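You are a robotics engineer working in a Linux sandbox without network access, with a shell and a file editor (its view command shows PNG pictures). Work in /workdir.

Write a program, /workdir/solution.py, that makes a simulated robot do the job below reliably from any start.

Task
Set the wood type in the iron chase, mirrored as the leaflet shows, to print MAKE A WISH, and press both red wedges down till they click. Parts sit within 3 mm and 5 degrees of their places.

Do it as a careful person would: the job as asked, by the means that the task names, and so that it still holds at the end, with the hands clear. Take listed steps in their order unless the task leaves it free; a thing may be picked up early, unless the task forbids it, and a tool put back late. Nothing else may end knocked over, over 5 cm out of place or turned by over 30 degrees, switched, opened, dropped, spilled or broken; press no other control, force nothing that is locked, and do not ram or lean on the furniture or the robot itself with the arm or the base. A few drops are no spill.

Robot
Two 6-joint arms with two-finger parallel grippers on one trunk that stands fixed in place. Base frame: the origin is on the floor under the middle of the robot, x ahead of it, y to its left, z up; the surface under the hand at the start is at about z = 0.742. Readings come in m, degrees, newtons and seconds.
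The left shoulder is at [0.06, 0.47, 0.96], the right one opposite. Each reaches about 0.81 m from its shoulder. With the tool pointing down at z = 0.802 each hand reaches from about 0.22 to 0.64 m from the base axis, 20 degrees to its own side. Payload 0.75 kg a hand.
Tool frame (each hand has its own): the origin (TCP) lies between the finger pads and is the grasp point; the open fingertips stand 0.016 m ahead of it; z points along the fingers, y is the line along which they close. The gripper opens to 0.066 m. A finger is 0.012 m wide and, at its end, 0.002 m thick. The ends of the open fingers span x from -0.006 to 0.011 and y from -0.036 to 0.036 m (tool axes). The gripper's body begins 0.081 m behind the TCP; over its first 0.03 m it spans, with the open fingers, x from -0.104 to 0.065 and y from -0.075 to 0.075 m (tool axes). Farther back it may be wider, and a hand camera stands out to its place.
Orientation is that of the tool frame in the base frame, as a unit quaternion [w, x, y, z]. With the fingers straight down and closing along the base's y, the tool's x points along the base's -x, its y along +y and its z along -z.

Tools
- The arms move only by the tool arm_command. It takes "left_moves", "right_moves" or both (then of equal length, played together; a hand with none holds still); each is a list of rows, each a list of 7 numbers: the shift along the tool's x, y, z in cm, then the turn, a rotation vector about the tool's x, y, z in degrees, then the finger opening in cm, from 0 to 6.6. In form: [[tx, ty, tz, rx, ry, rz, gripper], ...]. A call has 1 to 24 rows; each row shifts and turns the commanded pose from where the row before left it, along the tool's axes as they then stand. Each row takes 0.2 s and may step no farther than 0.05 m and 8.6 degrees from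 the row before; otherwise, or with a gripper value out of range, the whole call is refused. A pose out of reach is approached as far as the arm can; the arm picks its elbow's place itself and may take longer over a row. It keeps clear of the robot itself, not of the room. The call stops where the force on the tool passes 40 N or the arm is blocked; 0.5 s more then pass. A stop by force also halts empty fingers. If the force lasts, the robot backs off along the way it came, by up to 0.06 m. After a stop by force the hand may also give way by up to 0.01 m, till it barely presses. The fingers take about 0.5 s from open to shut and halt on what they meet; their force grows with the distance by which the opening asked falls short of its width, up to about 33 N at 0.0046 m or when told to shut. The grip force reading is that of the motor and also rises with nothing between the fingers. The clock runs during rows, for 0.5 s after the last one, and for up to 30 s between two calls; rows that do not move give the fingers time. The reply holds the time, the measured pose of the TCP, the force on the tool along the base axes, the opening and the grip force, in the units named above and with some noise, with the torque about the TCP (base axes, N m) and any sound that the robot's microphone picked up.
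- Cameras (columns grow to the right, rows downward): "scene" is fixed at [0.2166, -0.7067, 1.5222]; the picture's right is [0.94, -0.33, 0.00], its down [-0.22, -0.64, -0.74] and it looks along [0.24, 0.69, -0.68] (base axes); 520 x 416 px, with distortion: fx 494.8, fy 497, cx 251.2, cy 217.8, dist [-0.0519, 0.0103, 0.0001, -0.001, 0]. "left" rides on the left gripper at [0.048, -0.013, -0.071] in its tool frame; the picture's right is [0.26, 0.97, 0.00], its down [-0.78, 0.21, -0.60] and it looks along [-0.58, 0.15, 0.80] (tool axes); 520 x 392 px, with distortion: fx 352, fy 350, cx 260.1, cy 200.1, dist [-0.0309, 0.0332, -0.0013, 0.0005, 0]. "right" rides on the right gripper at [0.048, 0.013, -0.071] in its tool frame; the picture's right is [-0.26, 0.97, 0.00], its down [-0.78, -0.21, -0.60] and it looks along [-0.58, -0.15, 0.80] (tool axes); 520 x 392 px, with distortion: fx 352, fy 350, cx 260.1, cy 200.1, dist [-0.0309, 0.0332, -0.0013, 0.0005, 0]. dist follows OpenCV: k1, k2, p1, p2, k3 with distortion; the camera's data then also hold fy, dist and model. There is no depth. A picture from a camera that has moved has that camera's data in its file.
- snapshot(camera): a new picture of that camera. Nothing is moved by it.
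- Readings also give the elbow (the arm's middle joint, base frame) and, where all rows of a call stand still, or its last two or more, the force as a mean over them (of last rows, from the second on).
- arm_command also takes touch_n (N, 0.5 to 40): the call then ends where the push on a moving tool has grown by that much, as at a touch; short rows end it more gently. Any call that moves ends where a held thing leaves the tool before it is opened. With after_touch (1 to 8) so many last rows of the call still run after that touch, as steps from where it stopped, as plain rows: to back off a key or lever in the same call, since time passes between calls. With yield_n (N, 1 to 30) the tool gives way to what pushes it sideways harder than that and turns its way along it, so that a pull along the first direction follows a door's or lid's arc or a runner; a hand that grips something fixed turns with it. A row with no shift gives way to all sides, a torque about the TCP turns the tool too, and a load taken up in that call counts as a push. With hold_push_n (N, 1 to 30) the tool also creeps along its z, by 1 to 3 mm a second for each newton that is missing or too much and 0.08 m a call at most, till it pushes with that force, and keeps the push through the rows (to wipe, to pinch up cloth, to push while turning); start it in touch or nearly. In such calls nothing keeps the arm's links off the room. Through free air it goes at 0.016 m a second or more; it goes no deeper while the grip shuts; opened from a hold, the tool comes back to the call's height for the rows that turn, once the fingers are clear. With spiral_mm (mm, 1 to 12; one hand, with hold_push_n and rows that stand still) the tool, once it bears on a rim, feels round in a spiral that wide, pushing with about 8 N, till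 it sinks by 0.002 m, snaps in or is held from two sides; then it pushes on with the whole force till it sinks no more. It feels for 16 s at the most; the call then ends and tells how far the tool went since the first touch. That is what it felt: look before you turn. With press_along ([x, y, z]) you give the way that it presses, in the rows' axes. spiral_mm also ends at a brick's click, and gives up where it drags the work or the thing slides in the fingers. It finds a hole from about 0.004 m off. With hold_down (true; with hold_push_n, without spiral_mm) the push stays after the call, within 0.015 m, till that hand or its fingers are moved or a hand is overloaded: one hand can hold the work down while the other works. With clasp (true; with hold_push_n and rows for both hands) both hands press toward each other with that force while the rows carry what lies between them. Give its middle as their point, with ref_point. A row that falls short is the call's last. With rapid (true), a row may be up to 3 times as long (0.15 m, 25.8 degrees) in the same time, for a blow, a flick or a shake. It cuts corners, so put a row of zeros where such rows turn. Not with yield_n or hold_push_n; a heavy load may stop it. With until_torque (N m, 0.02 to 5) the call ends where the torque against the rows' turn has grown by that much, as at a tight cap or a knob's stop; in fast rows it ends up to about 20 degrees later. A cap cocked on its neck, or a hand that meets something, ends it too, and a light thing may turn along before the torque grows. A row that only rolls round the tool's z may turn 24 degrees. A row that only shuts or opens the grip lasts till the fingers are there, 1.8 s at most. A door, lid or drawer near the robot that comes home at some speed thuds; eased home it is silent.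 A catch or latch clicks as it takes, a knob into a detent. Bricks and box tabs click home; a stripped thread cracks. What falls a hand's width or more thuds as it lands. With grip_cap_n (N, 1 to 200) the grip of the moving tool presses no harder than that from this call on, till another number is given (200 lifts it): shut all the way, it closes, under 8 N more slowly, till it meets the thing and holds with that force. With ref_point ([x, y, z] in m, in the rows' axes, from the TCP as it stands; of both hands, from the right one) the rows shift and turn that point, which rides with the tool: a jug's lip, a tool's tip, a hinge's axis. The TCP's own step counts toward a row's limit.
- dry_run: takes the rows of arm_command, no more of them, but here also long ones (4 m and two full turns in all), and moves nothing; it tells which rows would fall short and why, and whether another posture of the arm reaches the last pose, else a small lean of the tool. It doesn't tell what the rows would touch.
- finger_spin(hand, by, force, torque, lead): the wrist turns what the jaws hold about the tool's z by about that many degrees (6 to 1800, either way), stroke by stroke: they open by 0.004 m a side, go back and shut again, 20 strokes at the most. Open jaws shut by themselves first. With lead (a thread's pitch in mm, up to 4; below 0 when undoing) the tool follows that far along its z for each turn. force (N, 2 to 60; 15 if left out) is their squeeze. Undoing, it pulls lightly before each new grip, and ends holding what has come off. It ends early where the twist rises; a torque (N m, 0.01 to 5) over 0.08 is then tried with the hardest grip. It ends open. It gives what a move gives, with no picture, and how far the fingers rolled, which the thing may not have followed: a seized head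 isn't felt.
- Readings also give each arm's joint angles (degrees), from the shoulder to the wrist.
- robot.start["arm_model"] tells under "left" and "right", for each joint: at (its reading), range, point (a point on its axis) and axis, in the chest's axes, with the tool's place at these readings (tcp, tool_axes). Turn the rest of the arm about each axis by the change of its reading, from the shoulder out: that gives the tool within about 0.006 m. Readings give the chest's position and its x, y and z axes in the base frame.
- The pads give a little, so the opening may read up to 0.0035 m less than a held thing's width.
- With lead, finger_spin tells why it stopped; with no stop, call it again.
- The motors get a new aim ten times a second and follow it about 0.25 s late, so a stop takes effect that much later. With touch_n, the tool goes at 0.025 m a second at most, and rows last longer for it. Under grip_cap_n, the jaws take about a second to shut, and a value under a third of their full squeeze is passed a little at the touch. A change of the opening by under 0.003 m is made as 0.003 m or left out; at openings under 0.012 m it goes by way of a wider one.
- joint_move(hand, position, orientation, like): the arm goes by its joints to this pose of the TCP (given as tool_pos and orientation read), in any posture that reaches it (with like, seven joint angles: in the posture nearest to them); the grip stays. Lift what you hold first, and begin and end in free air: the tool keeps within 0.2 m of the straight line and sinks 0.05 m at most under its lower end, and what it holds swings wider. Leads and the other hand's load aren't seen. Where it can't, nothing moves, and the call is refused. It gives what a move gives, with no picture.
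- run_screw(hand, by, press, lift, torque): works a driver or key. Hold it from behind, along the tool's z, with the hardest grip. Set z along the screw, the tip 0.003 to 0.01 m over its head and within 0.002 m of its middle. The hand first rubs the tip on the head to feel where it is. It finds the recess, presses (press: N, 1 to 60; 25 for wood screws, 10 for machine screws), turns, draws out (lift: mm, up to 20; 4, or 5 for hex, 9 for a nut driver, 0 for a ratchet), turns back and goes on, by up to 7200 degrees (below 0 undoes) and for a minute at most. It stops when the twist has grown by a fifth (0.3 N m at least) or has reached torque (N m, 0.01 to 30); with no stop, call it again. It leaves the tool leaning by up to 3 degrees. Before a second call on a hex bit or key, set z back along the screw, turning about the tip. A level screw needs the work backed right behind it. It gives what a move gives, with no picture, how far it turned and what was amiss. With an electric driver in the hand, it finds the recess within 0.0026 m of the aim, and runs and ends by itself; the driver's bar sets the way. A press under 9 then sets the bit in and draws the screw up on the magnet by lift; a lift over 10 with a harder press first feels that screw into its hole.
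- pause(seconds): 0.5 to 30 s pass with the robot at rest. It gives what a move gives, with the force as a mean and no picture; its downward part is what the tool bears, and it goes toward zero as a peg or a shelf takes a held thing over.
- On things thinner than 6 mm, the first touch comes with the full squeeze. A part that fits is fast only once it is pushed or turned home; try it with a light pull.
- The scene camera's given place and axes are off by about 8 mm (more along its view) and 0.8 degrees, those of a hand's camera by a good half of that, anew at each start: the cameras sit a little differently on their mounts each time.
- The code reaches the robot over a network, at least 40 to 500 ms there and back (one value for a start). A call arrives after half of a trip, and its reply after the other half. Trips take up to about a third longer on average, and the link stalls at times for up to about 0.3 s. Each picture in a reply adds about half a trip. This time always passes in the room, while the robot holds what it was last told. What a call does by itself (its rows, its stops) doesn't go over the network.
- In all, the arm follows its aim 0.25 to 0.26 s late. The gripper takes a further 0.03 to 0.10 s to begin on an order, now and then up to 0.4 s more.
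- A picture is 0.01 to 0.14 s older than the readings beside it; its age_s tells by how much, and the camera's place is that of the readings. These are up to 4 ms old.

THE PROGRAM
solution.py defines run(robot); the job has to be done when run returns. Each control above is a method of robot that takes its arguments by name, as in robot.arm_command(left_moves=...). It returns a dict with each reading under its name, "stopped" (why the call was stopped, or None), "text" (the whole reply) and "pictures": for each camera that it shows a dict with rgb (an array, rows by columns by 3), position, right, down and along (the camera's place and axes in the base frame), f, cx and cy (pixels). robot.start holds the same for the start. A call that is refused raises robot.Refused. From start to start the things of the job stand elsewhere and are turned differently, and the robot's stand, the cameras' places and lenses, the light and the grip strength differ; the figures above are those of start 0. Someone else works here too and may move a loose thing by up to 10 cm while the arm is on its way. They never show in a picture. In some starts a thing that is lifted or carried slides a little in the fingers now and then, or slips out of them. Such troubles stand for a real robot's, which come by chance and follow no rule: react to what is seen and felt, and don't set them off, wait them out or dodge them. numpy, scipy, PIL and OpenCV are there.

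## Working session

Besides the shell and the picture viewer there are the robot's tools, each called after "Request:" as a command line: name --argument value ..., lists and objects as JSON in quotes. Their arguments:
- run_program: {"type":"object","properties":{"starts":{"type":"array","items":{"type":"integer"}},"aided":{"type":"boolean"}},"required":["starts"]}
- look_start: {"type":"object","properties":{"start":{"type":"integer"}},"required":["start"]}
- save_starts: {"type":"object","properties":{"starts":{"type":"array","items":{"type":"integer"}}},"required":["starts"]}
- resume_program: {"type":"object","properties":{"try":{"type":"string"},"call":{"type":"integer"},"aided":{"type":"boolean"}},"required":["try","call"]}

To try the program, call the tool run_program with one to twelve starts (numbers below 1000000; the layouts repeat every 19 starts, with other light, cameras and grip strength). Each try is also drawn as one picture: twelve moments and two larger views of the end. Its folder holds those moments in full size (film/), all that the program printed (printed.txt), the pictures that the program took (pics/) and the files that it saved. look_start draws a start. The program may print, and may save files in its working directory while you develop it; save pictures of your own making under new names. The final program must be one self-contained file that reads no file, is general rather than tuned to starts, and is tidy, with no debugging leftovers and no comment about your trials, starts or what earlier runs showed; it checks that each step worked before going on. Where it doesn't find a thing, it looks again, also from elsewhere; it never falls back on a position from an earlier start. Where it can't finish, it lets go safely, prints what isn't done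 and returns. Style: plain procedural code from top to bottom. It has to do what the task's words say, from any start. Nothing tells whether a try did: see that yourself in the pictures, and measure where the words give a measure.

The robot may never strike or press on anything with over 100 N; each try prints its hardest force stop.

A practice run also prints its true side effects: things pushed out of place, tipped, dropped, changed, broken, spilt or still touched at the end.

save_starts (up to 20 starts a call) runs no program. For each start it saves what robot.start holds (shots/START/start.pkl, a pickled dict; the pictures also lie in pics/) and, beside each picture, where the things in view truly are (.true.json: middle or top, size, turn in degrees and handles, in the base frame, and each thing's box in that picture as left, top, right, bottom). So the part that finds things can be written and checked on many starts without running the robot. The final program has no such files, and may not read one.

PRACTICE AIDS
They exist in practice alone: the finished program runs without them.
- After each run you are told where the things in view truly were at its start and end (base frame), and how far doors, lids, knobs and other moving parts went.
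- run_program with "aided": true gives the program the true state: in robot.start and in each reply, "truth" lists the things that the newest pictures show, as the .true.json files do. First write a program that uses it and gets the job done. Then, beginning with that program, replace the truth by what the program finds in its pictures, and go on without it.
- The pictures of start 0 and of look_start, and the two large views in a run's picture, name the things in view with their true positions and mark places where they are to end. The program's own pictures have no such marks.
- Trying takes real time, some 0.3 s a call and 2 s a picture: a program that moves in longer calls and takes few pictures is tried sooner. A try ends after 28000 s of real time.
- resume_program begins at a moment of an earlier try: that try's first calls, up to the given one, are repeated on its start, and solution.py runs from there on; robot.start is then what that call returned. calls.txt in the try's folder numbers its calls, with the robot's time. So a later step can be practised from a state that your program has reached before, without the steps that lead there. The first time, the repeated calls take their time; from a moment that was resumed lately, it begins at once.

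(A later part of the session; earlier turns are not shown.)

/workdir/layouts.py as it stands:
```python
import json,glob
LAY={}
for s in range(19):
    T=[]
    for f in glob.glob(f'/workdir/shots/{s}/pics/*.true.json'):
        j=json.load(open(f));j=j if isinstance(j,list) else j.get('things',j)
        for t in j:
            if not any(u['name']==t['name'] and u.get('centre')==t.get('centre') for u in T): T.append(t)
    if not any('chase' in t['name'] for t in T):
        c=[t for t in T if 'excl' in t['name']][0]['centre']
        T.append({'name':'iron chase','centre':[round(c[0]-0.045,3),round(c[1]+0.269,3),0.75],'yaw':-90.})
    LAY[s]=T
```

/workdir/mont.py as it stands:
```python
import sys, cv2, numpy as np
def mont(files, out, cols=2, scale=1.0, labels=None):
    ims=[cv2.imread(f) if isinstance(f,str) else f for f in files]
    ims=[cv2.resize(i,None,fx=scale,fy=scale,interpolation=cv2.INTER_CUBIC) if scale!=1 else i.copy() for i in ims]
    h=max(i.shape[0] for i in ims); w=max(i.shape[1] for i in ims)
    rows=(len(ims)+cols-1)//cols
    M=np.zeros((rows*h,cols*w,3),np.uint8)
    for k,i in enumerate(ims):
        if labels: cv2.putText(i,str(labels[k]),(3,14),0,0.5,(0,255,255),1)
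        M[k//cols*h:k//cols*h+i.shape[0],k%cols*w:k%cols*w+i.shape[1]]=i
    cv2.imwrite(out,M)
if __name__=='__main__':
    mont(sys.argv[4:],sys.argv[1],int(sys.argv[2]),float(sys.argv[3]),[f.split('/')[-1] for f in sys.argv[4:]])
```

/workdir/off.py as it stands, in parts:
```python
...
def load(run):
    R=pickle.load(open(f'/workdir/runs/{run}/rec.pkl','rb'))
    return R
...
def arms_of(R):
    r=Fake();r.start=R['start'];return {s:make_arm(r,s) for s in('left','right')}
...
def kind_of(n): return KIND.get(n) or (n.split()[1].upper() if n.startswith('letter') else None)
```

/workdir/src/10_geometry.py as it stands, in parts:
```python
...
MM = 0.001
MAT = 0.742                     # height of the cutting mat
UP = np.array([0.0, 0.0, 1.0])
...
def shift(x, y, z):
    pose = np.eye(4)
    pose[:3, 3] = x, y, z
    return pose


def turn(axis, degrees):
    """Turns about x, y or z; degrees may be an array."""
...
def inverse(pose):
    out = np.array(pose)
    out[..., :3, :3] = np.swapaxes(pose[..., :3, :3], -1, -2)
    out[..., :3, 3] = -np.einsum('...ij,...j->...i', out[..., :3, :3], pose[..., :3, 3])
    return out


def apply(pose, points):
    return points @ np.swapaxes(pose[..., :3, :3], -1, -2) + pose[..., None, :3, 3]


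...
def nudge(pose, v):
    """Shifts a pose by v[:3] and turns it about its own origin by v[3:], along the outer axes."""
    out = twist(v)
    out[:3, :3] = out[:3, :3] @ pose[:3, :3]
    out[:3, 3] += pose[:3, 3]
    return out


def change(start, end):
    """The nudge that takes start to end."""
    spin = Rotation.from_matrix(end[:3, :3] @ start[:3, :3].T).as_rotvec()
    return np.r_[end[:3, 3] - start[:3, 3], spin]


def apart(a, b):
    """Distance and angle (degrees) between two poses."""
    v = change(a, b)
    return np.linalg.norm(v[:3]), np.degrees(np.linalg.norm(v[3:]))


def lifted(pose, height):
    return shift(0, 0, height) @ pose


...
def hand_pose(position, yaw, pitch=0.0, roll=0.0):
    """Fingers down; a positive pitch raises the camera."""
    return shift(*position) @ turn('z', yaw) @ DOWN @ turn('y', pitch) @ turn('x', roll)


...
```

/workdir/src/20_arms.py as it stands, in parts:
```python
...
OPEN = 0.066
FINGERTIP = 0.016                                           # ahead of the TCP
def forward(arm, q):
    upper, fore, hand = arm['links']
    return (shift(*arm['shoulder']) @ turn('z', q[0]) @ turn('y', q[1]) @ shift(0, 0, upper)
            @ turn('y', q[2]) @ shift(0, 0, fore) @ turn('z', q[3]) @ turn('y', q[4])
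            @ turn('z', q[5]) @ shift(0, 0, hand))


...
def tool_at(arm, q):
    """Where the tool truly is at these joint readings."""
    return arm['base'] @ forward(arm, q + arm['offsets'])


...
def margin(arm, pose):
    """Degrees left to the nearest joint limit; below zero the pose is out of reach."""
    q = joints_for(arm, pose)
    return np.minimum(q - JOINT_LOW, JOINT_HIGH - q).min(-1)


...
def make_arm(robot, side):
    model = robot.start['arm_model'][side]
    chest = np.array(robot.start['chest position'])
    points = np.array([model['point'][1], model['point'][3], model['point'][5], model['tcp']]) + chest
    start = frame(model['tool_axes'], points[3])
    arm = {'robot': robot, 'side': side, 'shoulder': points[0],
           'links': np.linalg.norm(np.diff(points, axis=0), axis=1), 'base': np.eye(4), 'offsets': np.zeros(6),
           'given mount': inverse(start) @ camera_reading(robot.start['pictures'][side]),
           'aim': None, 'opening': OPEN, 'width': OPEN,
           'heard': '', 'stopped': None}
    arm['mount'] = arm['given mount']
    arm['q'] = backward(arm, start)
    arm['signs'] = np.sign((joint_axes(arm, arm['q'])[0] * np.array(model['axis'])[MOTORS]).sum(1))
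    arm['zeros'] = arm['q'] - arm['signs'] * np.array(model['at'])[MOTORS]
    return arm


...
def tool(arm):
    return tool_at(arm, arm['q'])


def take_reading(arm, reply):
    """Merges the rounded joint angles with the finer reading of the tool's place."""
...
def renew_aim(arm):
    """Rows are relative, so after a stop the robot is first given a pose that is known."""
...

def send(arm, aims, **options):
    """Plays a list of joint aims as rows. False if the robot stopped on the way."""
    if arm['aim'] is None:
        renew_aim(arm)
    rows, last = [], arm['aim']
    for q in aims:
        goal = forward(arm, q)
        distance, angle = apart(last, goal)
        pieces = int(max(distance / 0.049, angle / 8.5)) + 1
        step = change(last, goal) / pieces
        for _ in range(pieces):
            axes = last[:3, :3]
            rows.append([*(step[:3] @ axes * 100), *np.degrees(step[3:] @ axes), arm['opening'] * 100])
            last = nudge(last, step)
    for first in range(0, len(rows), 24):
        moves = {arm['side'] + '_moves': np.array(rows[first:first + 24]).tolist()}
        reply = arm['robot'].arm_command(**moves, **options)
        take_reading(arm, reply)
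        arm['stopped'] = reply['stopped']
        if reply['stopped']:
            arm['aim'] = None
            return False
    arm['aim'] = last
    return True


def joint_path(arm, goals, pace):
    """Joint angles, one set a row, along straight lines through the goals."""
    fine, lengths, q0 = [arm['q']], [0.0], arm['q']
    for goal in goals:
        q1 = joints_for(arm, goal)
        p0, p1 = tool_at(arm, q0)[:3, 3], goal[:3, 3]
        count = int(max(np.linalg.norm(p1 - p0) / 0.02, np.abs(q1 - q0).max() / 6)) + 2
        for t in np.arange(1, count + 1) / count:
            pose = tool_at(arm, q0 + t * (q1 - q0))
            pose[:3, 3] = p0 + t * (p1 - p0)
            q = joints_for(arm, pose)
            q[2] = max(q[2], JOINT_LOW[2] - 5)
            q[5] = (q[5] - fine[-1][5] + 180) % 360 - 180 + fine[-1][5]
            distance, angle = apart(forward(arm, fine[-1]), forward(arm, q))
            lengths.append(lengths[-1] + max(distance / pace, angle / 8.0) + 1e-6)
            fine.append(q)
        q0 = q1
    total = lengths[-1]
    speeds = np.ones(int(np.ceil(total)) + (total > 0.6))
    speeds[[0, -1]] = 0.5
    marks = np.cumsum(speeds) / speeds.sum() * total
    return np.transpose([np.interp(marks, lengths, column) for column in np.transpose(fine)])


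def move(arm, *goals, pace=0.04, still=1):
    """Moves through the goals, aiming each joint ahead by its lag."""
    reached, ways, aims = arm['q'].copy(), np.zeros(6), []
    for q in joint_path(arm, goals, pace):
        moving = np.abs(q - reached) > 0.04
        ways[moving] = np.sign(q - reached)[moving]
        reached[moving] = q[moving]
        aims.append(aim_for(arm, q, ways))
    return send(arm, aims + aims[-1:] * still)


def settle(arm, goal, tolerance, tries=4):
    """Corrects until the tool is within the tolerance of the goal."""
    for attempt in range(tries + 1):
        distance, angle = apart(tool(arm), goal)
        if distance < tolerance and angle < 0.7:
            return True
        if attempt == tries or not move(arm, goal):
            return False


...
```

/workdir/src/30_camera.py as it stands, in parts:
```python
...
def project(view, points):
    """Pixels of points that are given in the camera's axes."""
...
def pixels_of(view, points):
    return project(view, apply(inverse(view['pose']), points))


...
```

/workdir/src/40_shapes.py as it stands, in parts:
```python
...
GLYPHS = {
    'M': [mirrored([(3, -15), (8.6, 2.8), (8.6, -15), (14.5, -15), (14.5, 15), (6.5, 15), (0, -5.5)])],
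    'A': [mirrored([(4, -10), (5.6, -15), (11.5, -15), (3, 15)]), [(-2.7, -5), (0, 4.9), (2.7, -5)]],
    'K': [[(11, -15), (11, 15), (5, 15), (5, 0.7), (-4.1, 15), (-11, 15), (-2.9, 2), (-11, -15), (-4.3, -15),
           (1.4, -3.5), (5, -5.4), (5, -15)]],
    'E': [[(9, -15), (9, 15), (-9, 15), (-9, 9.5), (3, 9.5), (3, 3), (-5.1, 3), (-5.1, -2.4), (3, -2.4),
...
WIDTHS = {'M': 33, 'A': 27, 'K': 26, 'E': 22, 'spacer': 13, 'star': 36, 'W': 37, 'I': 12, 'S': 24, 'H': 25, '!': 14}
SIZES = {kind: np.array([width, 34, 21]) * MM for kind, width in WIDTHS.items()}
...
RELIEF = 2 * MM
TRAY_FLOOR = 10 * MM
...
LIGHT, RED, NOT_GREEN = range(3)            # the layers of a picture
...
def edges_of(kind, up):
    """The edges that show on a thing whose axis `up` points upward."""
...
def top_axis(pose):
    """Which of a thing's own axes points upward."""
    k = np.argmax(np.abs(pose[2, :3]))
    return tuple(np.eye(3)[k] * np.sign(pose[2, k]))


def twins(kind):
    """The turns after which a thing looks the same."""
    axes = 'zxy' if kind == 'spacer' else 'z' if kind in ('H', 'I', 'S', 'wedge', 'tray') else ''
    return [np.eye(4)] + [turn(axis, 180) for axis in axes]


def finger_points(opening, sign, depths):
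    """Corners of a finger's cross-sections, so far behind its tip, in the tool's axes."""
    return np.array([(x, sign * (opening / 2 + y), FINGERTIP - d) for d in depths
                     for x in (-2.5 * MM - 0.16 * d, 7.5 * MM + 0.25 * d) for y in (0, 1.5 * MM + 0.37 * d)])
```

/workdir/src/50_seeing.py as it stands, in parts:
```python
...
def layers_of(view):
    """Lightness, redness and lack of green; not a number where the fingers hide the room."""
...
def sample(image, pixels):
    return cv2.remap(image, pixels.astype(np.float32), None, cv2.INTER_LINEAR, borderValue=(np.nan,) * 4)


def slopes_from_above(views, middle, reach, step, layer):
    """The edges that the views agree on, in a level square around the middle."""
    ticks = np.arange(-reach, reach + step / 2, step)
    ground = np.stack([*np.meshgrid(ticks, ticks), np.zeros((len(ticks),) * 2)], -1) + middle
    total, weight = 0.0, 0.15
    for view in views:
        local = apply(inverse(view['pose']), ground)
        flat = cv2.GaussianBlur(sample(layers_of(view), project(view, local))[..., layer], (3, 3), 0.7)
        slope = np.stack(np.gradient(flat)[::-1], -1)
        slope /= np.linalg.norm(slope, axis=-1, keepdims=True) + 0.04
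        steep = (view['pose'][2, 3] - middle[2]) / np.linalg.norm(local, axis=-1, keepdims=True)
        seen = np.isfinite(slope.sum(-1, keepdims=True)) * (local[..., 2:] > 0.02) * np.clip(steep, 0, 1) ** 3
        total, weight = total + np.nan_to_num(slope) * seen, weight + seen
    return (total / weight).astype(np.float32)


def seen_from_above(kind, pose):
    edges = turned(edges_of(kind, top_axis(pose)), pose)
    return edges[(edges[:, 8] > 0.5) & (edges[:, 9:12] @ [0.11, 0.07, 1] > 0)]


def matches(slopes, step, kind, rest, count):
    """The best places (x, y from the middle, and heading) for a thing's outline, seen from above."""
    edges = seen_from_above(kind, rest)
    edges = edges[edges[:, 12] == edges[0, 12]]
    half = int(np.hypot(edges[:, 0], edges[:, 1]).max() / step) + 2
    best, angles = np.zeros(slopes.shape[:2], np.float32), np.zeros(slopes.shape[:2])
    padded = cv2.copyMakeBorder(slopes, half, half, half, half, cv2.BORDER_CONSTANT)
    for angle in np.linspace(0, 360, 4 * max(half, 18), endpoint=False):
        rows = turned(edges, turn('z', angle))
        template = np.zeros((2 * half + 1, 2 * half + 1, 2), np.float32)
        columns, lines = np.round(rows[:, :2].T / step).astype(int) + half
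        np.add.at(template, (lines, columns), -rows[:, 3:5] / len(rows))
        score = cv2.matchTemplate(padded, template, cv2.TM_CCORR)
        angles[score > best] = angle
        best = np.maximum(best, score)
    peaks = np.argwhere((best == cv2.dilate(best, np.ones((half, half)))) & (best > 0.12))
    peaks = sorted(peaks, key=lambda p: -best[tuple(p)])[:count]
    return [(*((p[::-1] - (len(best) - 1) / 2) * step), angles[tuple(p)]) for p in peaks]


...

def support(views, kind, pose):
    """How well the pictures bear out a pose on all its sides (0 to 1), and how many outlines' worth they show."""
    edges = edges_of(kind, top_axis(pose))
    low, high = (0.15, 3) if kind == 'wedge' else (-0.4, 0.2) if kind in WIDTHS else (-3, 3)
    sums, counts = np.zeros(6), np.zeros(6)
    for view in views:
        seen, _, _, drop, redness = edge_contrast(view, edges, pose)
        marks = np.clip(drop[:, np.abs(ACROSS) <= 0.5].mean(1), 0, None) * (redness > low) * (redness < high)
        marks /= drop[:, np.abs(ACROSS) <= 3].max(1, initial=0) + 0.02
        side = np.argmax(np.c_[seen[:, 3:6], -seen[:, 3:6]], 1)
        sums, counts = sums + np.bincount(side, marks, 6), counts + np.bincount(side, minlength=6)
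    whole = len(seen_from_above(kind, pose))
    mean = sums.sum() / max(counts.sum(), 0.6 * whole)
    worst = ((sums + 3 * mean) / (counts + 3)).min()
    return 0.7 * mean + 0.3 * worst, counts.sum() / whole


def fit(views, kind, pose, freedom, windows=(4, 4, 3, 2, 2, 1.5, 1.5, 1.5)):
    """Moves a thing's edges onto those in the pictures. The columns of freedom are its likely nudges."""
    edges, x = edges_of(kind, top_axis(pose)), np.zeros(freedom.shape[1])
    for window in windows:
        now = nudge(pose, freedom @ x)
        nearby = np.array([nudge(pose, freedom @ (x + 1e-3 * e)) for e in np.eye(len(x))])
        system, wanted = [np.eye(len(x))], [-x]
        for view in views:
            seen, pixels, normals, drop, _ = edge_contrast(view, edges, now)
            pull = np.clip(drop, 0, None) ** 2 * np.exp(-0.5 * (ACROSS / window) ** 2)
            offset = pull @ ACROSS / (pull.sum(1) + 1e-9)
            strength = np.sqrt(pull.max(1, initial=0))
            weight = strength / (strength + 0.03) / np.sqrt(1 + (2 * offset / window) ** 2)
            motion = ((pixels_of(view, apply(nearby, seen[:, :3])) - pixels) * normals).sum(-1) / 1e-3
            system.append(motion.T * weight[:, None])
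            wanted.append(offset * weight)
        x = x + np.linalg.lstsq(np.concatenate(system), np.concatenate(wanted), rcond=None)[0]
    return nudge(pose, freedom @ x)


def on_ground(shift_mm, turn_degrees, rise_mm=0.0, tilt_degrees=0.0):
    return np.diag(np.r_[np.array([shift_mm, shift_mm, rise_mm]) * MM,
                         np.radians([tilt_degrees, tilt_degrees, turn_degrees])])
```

```bash
cd /workdir && python3 - <<'E'
s=open('src/50_seeing.py').read()
a=s.index("def slopes_from_above");b=s.index("def seen_from_above")
s=s[:a]+'''def slopes_from_above(views, surface, layer):
    """The edges that the views agree on, over a grid of points."""
    total, weight = np.zeros(surface.shape[:2] + (2,)), 0.15
    for view in views:
        local = apply(inverse(view['pose']), surface)
        flat = cv2.GaussianBlur(sample(layers_of(view), project(view, local))[..., layer], (3, 3), 0.7)
        slope = np.stack(np.gradient(flat)[::-1], -1)
        slope /= np.linalg.norm(slope, axis=-1, keepdims=True) + 0.04
        steep = (view['pose'][2, 3] - surface[..., 2:]) / np.linalg.norm(local, axis=-1, keepdims=True)
        seen = np.isfinite(slope.sum(-1, keepdims=True)) * (local[..., 2:] > 0.02) * np.clip(steep, 0, 1) ** 2
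        total, weight = total + np.nan_to_num(slope) * seen, weight + seen
    return (total / weight).astype(np.float32)


'''+s[b:]
s=s.replace('''"""The best places (x, y from the middle, and heading) for a thing's outline, seen from above."""''','''"""The best cells and headings for a thing's outline, seen from above."""''')
s=s.replace('''    for angle in np.linspace(0, 360, 4 * max(half, 18), endpoint=False):
''','''    span = 360 if kind in ('M', 'A', 'K', 'E', 'star', 'W', '!') and rest[2, 2] > 0.5 else 180
    for angle in np.arange(0, span, 90 / max(half, 17)):
''')
s=s.replace("""    return [(*((p[::-1] - (len(best) - 1) / 2) * step), angles[tuple(p)]) for p in peaks]""","""    return [(tuple(p), angles[tuple(p)]) for p in peaks]""")
s=s.replace('''def support(views''','''def plainness(views, kind, pose):
    """The share of a block's upper face that is bare wood of one shade."""
    up = np.array(top_axis(pose))
    ticks = np.stack(np.meshgrid(*[np.linspace(-0.33, 0.33, 5)] * 3), -1).reshape(-1, 3)
    points = apply(pose, np.unique(np.where(up != 0, up / 2, ticks), axis=0) * SIZES[kind])
    marks = []
    for view in views:
        layers = sample(layers_of(view), pixels_of(view, points)[None])[0]
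        layers = layers[np.isfinite(layers[:, LIGHT])]
        if len(layers) > 10:
            even = layers[:, LIGHT] > np.percentile(layers[:, LIGHT], 85) - 0.15
            marks.append(np.mean(even & (np.abs(layers[:, RED] + 0.1) < 0.3)))
    return np.mean(marks) if marks else 0.0


def support(views''')
s=s.replace('''    return 0.7 * mean + 0.3 * worst, counts.sum() / whole
''','''    bare = kind in WIDTHS and (kind == 'spacer' or pose[2, 2] < 0.7)
    return (0.7 * mean + 0.3 * worst) * (plainness(views, kind, pose) if bare else 1.0), counts.sum() / whole
''')
s=s.replace("windows=(4, 4, 3, 2, 2, 1.5, 1.5, 1.5)","windows=(4, 4, 3, 2, 1.5, 1.5)")
open('src/50_seeing.py','w').write(s)

s=open('src/20_arms.py').read()
a=s.index("def send(");b=s.index("def joint_path")
s=s[:a]+'''def play(arm, rows, **options):
    """Plays rows of shifts and turns with the present opening. False if the robot stopped on the way."""
    for first in range(0, len(rows), 24):
        moves = [[*map(float, row), arm['opening'] * 100] for row in rows[first:first + 24]]
        reply = arm['robot'].arm_command(**{arm['side'] + '_moves': moves}, **options)
        take_reading(arm, reply)
        if reply['stopped']:
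            arm['aim'] = None
            return False
    return True


def send(arm, aims, still=1):
    """Plays a list of joint aims."""
    if arm['aim'] is None:
        renew_aim(arm)
    rows = []
    for q in aims:
        goal = forward(arm, q)
        distance, angle = apart(arm['aim'], goal)
        pieces = int(max(distance / 0.049, angle / 8.5)) + 1
        step = change(arm['aim'], goal) / pieces
        for _ in range(pieces):
            axes = arm['aim'][:3, :3]
            rows.append([*(step[:3] @ axes * 100), *np.degrees(step[3:] @ axes)])
            arm['aim'] = nudge(arm['aim'], step)
    return play(arm, rows + [np.zeros(6)] * still)


'''+s[b:]
s=s.replace("send(arm, aims + aims[-1:] * still)","send(arm, aims, still)").replace(", 'stopped': None}","}")
a=s.index("def settle")
s=s[:a]+'''def settle(arm, goal, tolerance, tries=3):
    """Corrects until the tool is within the tolerance (x, y, z) of the goal, or nearly."""
    for _ in range(tries):
        miss = change(tool(arm), goal)
        if np.linalg.norm(miss[:3] / tolerance) < 1 and np.linalg.norm(miss[3:]) < np.radians(0.8):
            break
        if not move(arm, nudge(goal, 0.15 * np.clip(miss, -0.003, 0.003))):
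            return False
    return apart(tool(arm), goal)[0] < 3.5 * MM


def set_opening(arm, opening):
    arm['opening'] = float(np.clip(opening, 0, OPEN))
    return play(arm, [np.zeros(6)] * 2)
'''
open('src/20_arms.py','w').write(s)
E
cat > src/55_finding.py <<'E'


UPRIGHT = np.eye(4)
RESTS = [UPRIGHT, turn('y', 90), turn('x', 90), turn('x', 180), turn('y', -90), turn('x', -90)]


def half_height(kind, pose):
    """From a thing's middle down to its lowest corner."""
    face_down = kind in GLYPHS and pose[2, 2] < -0.9
    return np.abs(pose[2, :3]) @ SIZES[kind] / 2 + RELIEF * face_down


def corners(kind, pose, border=0.0):
    signs = np.array([(x, y, z) for x in (-1, 1) for y in (-1, 1) for z in (-1, 1)])
    return apply(pose, signs * (SIZES[kind] / 2 + border))


def inside(kind, pose, points, border=0.0):
    return (np.abs(apply(inverse(pose), points)) < SIZES[kind] / 2 + border).all(-1)


def ground_under(scene, places):
    """Height of the mat, or of the tray's floor, under these places."""
    if 'tray' not in scene:
        return np.full(places.shape[:-1], MAT)
    return MAT + TRAY_FLOOR * inside('tray', scene['tray'], places, np.array([-4 * MM, -4 * MM, 1]))


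def views_of(views, place, border=0):
    """The pictures that show a place from not too far."""
    def shows(view):
        x, y = pixels_of(view, place[None])[0]
        height, width = view['rgb'].shape[:2]
        return (border < x < width - border and border < y < height - border
                and 0.04 < apply(inverse(view['pose']), place[None])[0, 2] < 0.45)
    return [view for view in views if shows(view)]


def candidates(scene, views, shapes, low, high, count):
    """What the pictures suggest between two corners, for shapes given as (kind, rest); the best first."""
    found, slopes = [], {}
    for kind, rest in shapes:
        layer = int(edges_of(kind, top_axis(rest))[0, 12])
        step, half = 4 * MM if layer == NOT_GREEN else 1.4 * MM, half_height(kind, rest)
        x, y = np.meshgrid(*(np.arange(a, b, step) for a, b in zip(low, high)))
        surface = np.stack([x, y, np.full(x.shape, MAT)], -1)
        surface[..., 2] = ground_under(scene, surface) + 2 * half + MM * (layer == LIGHT)
        if (layer, half) not in slopes:
            slopes[layer, half] = slopes_from_above(views, surface, layer)
        for cell, angle in matches(slopes[layer, half], step, kind, rest, count):
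            place = np.r_[surface[cell][:2], ground_under(scene, surface[cell][None])[0] + half]
            near = views_of(views, place)
            for extra in {'wedge': (0, 90, 180, 270), 'chase': (0, 180)}.get(kind, (0,)):
                pose = fit(near, kind, shift(*place) @ turn('z', angle + extra) @ rest,
                           on_ground(4, 5, 0.7 * (layer != NOT_GREEN)))
                found.append({'kind': kind, 'pose': pose, 'support': support(near, kind, pose)[0]})
    return sorted(found, key=lambda part: -part['support'])


def overlap(one, other):
    def reaches(a, b):
        points = apply(a['pose'], np.r_[np.eye(3), -np.eye(3), [[0, 0, 0]]] * SIZES[a['kind']] * 0.35)
        return inside(b['kind'], b['pose'], points).any()
    return reaches(one, other) or reaches(other, one)


def convincing(part):
    return part['support'] > (0.25 if part['kind'] == 'wedge' else 0.45)


USUAL_SHAPES = [(kind, UPRIGHT) for kind in WIDTHS] + [('wedge', RESTS[1])]


def recognise(scene, views, low, high, shapes=USUAL_SHAPES, count=3):
    """The parts between two corners: each place goes to the shape that explains it best."""
    parts = []
    for part in filter(convincing, candidates(scene, views, shapes, low, high, count)):
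        on_chase = inside('chase', scene['chase'], part['pose'][None, :3, 3], np.array([0, 0, 1]))[0]
        if not on_chase and not any(overlap(part, other) for other in parts):
            parts.append(part)
    return parts
E
cat > src/60_planning.py <<'E'


# ---------------------------------------------------------------- room to move

CELL = 2 * MM
MAP_CORNER, MAP_CELLS = np.array([-0.1, -0.9]), (550, 900)
CLUTTER = MAT + 0.068                       # assumed height of whatever lies beyond the work place
TIP = np.array([2.5 * MM, 0, FINGERTIP])    # the middle between the fingertips, in the tool's axes


def height_map(scene, without=None):
    """How high things stand, seen from above, each with a small border."""
    heights = np.full(MAP_CELLS, CLUTTER, np.float32)

    def paint(points, height):
        hull = cv2.convexHull(np.round((points[:, :2] - MAP_CORNER)[:, ::-1] / CELL * 16).astype(np.int32))
        cv2.fillConvexPoly(heights, hull, float(height), shift=4)

    work = np.r_[corners('chase', scene['chase']), corners('tray', scene['tray'])]
    paint(np.array([(x, y) for x in (MAP_CORNER[0], work[:, 0].max() + 0.04)
                    for y in (work[:, 1].min() - 0.08, work[:, 1].max() + 0.08)]), MAT)
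    for part in scene['loose']:
        paint(corners(part['kind'], part['pose'], 0.035), MAT)
    for kind in ('chase', 'tray'):
        paint(corners(kind, scene[kind], MM), MAT + SIZES[kind][2])
    paint(corners('tray', scene['tray'], -9 * MM), MAT + TRAY_FLOOR)
    parts = [(corners(part['kind'], part['pose'], 1.5 * MM), part) for part in scene['loose'] + scene['set']]
    for points, part in sorted(parts, key=lambda pair: pair[0][:, 2].max()):
        if part is not without:
            paint(points, points[:, 2].max())
    return heights


def height_at(heights, points):
    cells = np.round((points[..., :2] - MAP_CORNER) / CELL).astype(int)
    return heights[np.clip(cells[..., 0], 0, MAP_CELLS[0] - 1), np.clip(cells[..., 1], 0, MAP_CELLS[1] - 1)]


def room_under(heights, poses, opening):
    """How far the hand could still sink from these poses; its body counts 7 mm early."""
    depths = np.array([0, 5, 10, 16, 24, 34, 45, 56]) * MM
    fingers = np.concatenate([finger_points(opening, sign, depths) for sign in (-1, 1)])
    body = np.array([(x, y, z) for x, z in ((-0.104, -0.081), (0.065, -0.081), (0.05, -0.06), (0.034, -0.038))
                     for y in np.linspace(-1, 1, 11) * (0.075 if z < -0.08 else opening / 2 + 0.03)])
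    points = apply(poses, np.r_[fingers, body])
    spare = points[..., 2] - height_at(heights, points)
    return np.minimum(spare[..., :len(fingers)].min(-1), spare[..., len(fingers):].min(-1) - 7 * MM)


def height_for(heights, poses, opening, load):
    """How much higher these poses must be to clear everything, with the load's points (tool axes)."""
    spare = room_under(heights, poses, opening).min()
    if load is not None:
        points = apply(poses, load)
        spare = min(spare, (points[..., 2] - height_at(heights, points)).min())
    return 12 * MM - spare


def travel(scene, arm, goal, load=None):
    """Goes up, across and down to the goal, as low as is safe."""
    heights = cv2.dilate(height_map(scene), np.ones((9, 9)))
    start = tool(arm)
    ends = np.array([lifted(pose, max(0, height_for(heights, pose, arm['opening'], load))) for pose in (start, goal)])
    for _ in range(4):
        path = np.array([tool_at(arm, q) for q in joint_path(arm, ends, 0.012)])
        across = path[np.argmin(np.linalg.norm(path[:, :3, 3] - ends[0, :3, 3], axis=1)):]
        lack = height_for(heights, across, arm['opening'], load)
        if lack < 4 * MM:
            break
        ends[:, 2, 3] = np.maximum(ends[:, 2, 3], ends[:, 2, 3].min() + lack + 3 * MM)
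    pace = 0.04 if load is None else 0.03
    return ((ends[0, 2, 3] - start[2, 3] < 3 * MM or move(arm, ends[0], pace=0.02, still=0))
            and move(arm, ends[1], pace=pace)
            and (ends[1, 2, 3] - goal[2, 3] < 1e-6 or move(arm, goal, pace=0.015)))


# ---------------------------------------------------------------- choosing grasps

ROWS = ((0.0285, ('M', 'A', 'K', 'E', 'spacer', 'A', 'wedge')), (-0.0285, ('star', 'W', 'I', 'S', 'H', '!', 'wedge')))
ROW_END = 0.0823                            # from the chase's middle to a channel's end
CHANNEL_DEPTH = 12 * MM
NEVER = 1e3


def slot_pose(scene, row, index):
    middle, kinds = ROWS[row]
    along = ROW_END - sum(SIZES[kind][0] for kind in kinds[:index]) - SIZES[kinds[index]][0] / 2
    return scene['chase'] @ shift(along, middle, SIZES['chase'][2] / 2 - CHANNEL_DEPTH + SIZES[kinds[index]][2] / 2)


def grasp_at(point, yaw, pitch):
    """The tool's pose in a part's axes, with the fingertips on both sides of the point."""
    return hand_pose(point, yaw, pitch) @ shift(*-TIP)


def setting_grasps(kind):
    """Grasps near the top that leave the fingers clear of the rim and of the last block."""
    width, _, height = SIZES[kind]
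    point = (0, 0, height / 2 - 9 * MM) if kind == 'wedge' else (min(0, width / 2 - 9 * MM), 0, height / 2 - 9 * MM)
    return np.array([grasp_at(point, yaw, lean * sign) for yaw, sign in ((180, 1), (0, -1))
                     for lean in range(0, 36, 5)])


MOVING_GRASPS = np.array([rest @ grasp_at((0, 0, 0), yaw, pitch) for rest, yaws in
                          ((UPRIGHT, (0, 90, 180, 270)), (turn('x', 90), (0, 180)))
                          for yaw in yaws for pitch in range(-180, 180, 10)])


def gripped_width(kind, grasp):
    return np.abs(grasp[..., :3, 1]) @ SIZES[kind]


def grasp_costs(arm, heights, kind, places, grasps, plays=(14 * MM, 8 * MM)):
    """What each grasp costs at each place (NEVER where it cannot be), and how wide to open for it."""
    poses = places[:, None] @ grasps
    widths = np.broadcast_to(gripped_width(kind, grasps), poses.shape[:2])
    costs, openings = np.full(widths.shape, NEVER), widths + plays[0]
    lean = np.degrees(np.arccos(np.clip(-poses[..., 2, 2], -1, 1)))
    usable = (lean < 53) & (np.abs(poses[..., 2, 1]) < 0.15)
    spare = np.zeros(widths.shape)
    spare[usable] = np.minimum(margin(arm, poses[usable]), margin(arm, lifted(poses[usable], 0.04)) + 3)
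    camera_low = np.clip(-poses[..., 2, 0], 0, 1)
    for width in np.unique(widths.round(3)):
        for rank, play in enumerate(plays):
            chosen = (spare > 0) & (np.abs(widths - width) < 0.6 * MM) & (costs == NEVER)
            chosen[chosen] = room_under(heights, poses[chosen], width + play) > 1.5 * MM
            costs[chosen] = rank * 0.6 + (lean[chosen] / 50) ** 2 + camera_low[chosen] + 4 / (spare[chosen] + 2)
            openings[chosen] = width + play
    return costs, openings


def free_spots(scene, heights, near):
    """Level places with room around them where a part can change hands, the nearest first."""
    x, y = np.meshgrid(np.arange(-0.17, 0.06, 0.02), np.arange(-0.44, 0.02, 0.02))
    spots = np.c_[x.ravel(), y.ravel(), np.zeros(x.size)] + scene['chase'][:3, 3]
    spots[:, 2] = ground_under(scene, spots)
    around = np.array([(x, y, 0) for x in np.arange(-6, 7) for y in np.arange(-6, 7) if np.hypot(x, y) < 6.5]) * 6 * MM
    steps = np.abs(height_at(heights, spots[:, None] + around) - spots[:, 2:])
    spots = spots[steps.max(1) < MM]
    chosen = []
    for spot in spots[np.argsort(np.linalg.norm(spots[:, :2] - near, axis=1))]:
        if all(np.linalg.norm(spot - other) > 0.045 for other in chosen):
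            chosen.append(spot)
    return chosen[:10]


def plan(scene, part, slot):
    """The first move on the cheapest way of a part to its slot, or None."""
    kind, left, heights = part['kind'], scene['arms']['left'], height_map(scene, without=part)
    upright = part['pose'][2, 2] > 0.9 or (kind == 'spacer' and part['pose'][2, 2] < -0.9)
    places = [part['pose']] + [shift(*spot + UP * half_height(kind, rest)) @ turn('z', yaw) @ rest
                               for spot in free_spots(scene, heights, np.array([0.32, 0.02]))
                               for rest in (RESTS[:1] if upright else RESTS) for yaw in range(0, 360, 30)]
    places = np.array(places)
    direct = setting_grasps(kind)
    at_slot = grasp_costs(left, cv2.min(heights, CLUTTER * (heights >= CLUTTER).astype(np.float32) + 0),
                          kind, slot[None], direct, plays=(0,))[0][0]
    direct = np.concatenate([twin @ direct for twin in twins(kind)])
    setting, set_openings = grasp_costs(left, heights, kind, places, direct)
    setting += np.tile(at_slot, len(twins(kind))) + distances(places, slot)[:, None]
    arms = list(scene['arms'].values())
    moving, openings = (np.concatenate(x, 1) for x in
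                        zip(*(grasp_costs(arm, heights, kind, places, MOVING_GRASPS) for arm in arms)))
    unsteady = 0.5 * (np.abs(places[:, 2, 2]) < 0.9) + distances(places, part['pose'])
    remaining = setting.min(1)
    for _ in range(3):
        onward = moving[1:] + (remaining + unsteady)[1:, None]
        via = moving + onward.min(0, initial=NEVER) + 2
        remaining = np.minimum(remaining, via.min(1))
    if remaining[0] >= NEVER:
        return None
    if setting[0].min() <= via[0].min():
        k = np.argmin(setting[0])
        twin = twins(kind)[k // len(at_slot)]
        return {'arm': left, 'grasp': direct[k], 'opening': set_openings[0, k], 'to': slot @ inverse(twin),
                'final': True, 'cost': remaining[0]}
    k = np.argmin(via[0])
    return {'arm': arms[k // len(MOVING_GRASPS)], 'grasp': MOVING_GRASPS[k % len(MOVING_GRASPS)],
            'opening': openings[0, k], 'to': places[1 + np.argmin(onward[:, k])], 'final': False,
            'cost': remaining[0]}


def distances(places, pose):
    return 2 * np.linalg.norm(places[:, :2, 3] - pose[:2, 3], axis=1)
E
cat > tplan.py <<'E'
exec(open('off.py').read());exec(open('layouts.py').read())
A=arms_of(load('005_start0'));rng=np.random.default_rng(int(sys.argv[1]))
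def scene_of(T):
    c=[t for t in T if 'chase' in t['name']][0]['centre']
    sc={'arms':A,'chase':shift(*c)@turn('z',-90),'tray':shift(c[0]-0.02,c[1]-0.3,0.75)@turn('z',-90),'set':[],'loose':[]}
    for t in T:
        k=kind_of(t['name'])
        if k in WIDTHS: sc['loose'].append({'kind':k,'pose':shift(*t['centre'][:2],t['foot_top_z'][0]+0.0105)@turn('z',t['yaw'])})
        if k=='wedge': sc['loose'].append({'kind':k,'pose':shift(*t['centre'])@turn('z',t['yaw']+90*rng.integers(4))@RESTS[1]})
    return sc
ORDER=[(r,i) for r in(0,1) for i in range(6)]+[(0,6),(1,6)]
def pitch_of(T): return round(np.degrees(np.arcsin(T[2,0])))
for s in map(int,sys.argv[2:]):
    sc=scene_of(LAY[s]);out=[];t0=time.time();n=0
    for r,i in ORDER:
        k=ROWS[r][1][i];slot=slot_pose(sc,r,i);txt=k[:2]+':'
        for it in range(5):
            P=[(plan(sc,p,slot),p) for p in sc['loose'] if p['kind']==k];P=[x for x in P if x[0]]
            if not P: txt+='FAIL';p=[p for p in sc['loose'] if p['kind']==k][0];st=None;break
            st,p=min(P,key=lambda x:x[0]['cost']);n+=1
            txt+=f"{st['arm']['side'][0]}{pitch_of(p['pose']@st['grasp'])}"+('' if st['opening']-gripped_width(k,st['grasp'])>0.01 else 't')+('*' if st['cost']>9 else '')
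            if st['final']: break
            p['pose']=st['to']
        sc['loose']=[x for x in sc['loose'] if x is not p];sc['set'].append({'kind':k,'pose':slot});out.append(txt)
    print(s,n,round(time.time()-t0),*out)
E
(python3 tplan.py 0 0 1 2 3 4 5 6 7 8 9 > /tmp/l.txt &  python3 tplan.py 1 10 11 12 13 14 15 16 17 18 > /tmp/r.txt; wait); cat /tmp/l.txt /tmp/r.txt
```

```text
0 28 3 M:r10l5 A:l10l5 K:r10l0 E:r10l0 sp:r0l0 A:r10l0 st:l5 W:r10l0 I:r10l0 S:r30l0 H:l5 !:r10l0 we:r0r40l0 we:r0*r40l0
1 27 2 M:r10l5 A:l10l5 K:r0l5 E:r10l10 sp:r0l5 A:r10l0 st:r0l5 W:r0l5 I:l15 S:r30l10 H:l0 !:r10l0 we:r40l0 we:r0*r40l0
2 22 2 M:r20l5 A:l0 K:r10l0 E:l20 sp:l5 A:r10l0 st:l-10 W:r0l10 I:l-15 S:l15 H:l0 !:l30l0 we:l40l0 we:r0*r40l0
3 27 2 M:r10l10 A:r10l5 K:r10l5 E:r10l5 sp:r10l5 A:r10l5 st:r10l5 W:l35 I:r10l5 S:r20l5 H:l5 !:r10l0 we:r40l5 we:r0*r40l0
4 20 2 M:r30l5 A:l0 K:l-15 E:l0 sp:r0l10 A:r20l0 st:l0 W:l35 I:r10l5 S:l35 H:l5 !:FAIL we:r40l0 we:r0*r40l0
5 26 2 M:r20l15 A:l30l10 K:r20l5 E:r20l5 sp:l20 A:r10l15 st:r0l15 W:r-10l15 I:l30 S:r-50l0 H:l0 !:r20l0 we:r40l5 we:r0*r40l0
6 26 3 M:r10l5 A:l0 K:r0l0 E:l20 sp:r0l0 A:r10l5 st:r0l0 W:r10l0 I:r0l0 S:l10 H:l0 !:r10l0 we:r0r40l0 we:r0*r40l0
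7 28 3 M:r10l5 A:l10l5 K:r0l5 E:l0t sp:r0l5 A:r10l0 st:r0l5 W:r10l0 I:r0l5 S:r30l10 H:l0 !:r10l0 we:r0r40l0 we:r0*r40l0
8 22 3 M:r20l10 A:l0 K:l0 E:l0 sp:l30 A:r10l10 st:r0l10 W:l0 I:l5 S:l15 H:l0 !:l30l0 we:r0*r40l0 we:r0*r40l0
9 24 3 M:r10l5 A:l0 K:r0l5 E:r0l0 sp:l5 A:r10l0 st:l35 W:l30 I:r10l0 S:l25 H:l0 !:r20l0 we:r0*r40l5 we:r0*r40l0
10 28 3 M:r10l15 A:l10l0 K:r10l10 E:r10l10 sp:r10l10 A:r10l10 st:r10l10 W:l0 I:r0l5 S:r30l10 H:l0l0 !:r10l0 we:r-50l0 we:r0r40l0
11 24 3 M:r20l0 A:l0 K:l20l0 E:r10l0 sp:l5 A:r10l10 st:l5 W:l-15 I:l20l0 S:l15 H:l0 !:l30l0 we:l10l40l0 we:r0*r40l0
12 23 2 M:r10l5 A:l0 K:r10l0 E:l15 sp:l5 A:r10l0 st:r0l5 W:l20l5 I:l20 S:l25 H:l0 !:r20l0 we:r40l5 we:r0r40l0
13 23 3 M:r30l5 A:l0 K:r10l5 E:r10l5 sp:l5 A:r20l5 st:l30 W:r0l10 I:r10l5 S:l35 H:l5 !:FAIL we:r0*r40l0 we:r10*r40l0
14 26 3 M:r10l5 A:l0 K:r10l0 E:r0l10 sp:l5 A:r10l0 st:r0l10 W:r0l10 I:r0l10 S:l25 H:l0 !:r20l0 we:l0l-50l0 we:r0*l-50l0
15 29 3 M:r10l5 A:l10l5 K:r10l0 E:r10l0 sp:r10l0 A:r10l0 st:r10l5 W:r10l0 I:r10l0 S:r30l0 H:l5 !:r10l0 we:r0l40l0 we:r0r40l0
16 23 2 M:r20l0 A:l0 K:r0l15 E:l0 sp:l5 A:r10l5 st:r0l5 W:l0 I:r10l0 S:l15 H:l0 !:l30l0 we:r40l5 we:r0*r40l0
17 22 2 M:r20l0 A:l0 K:l25 E:r0l5 sp:l5 A:r10l5 st:l0 W:l0 I:r40tl0 S:l15 H:l0 !:l30l0 we:l-50l0 we:r0*r40l0
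18 26 2 M:r0l15 A:r10l10 K:r0l5 E:r0l5 sp:l20 A:r0l5 st:r0l5 W:l35 I:r0l5 S:r20l0 H:l5 !:r10l0 we:r-50l0 we:r0*r40l0
```

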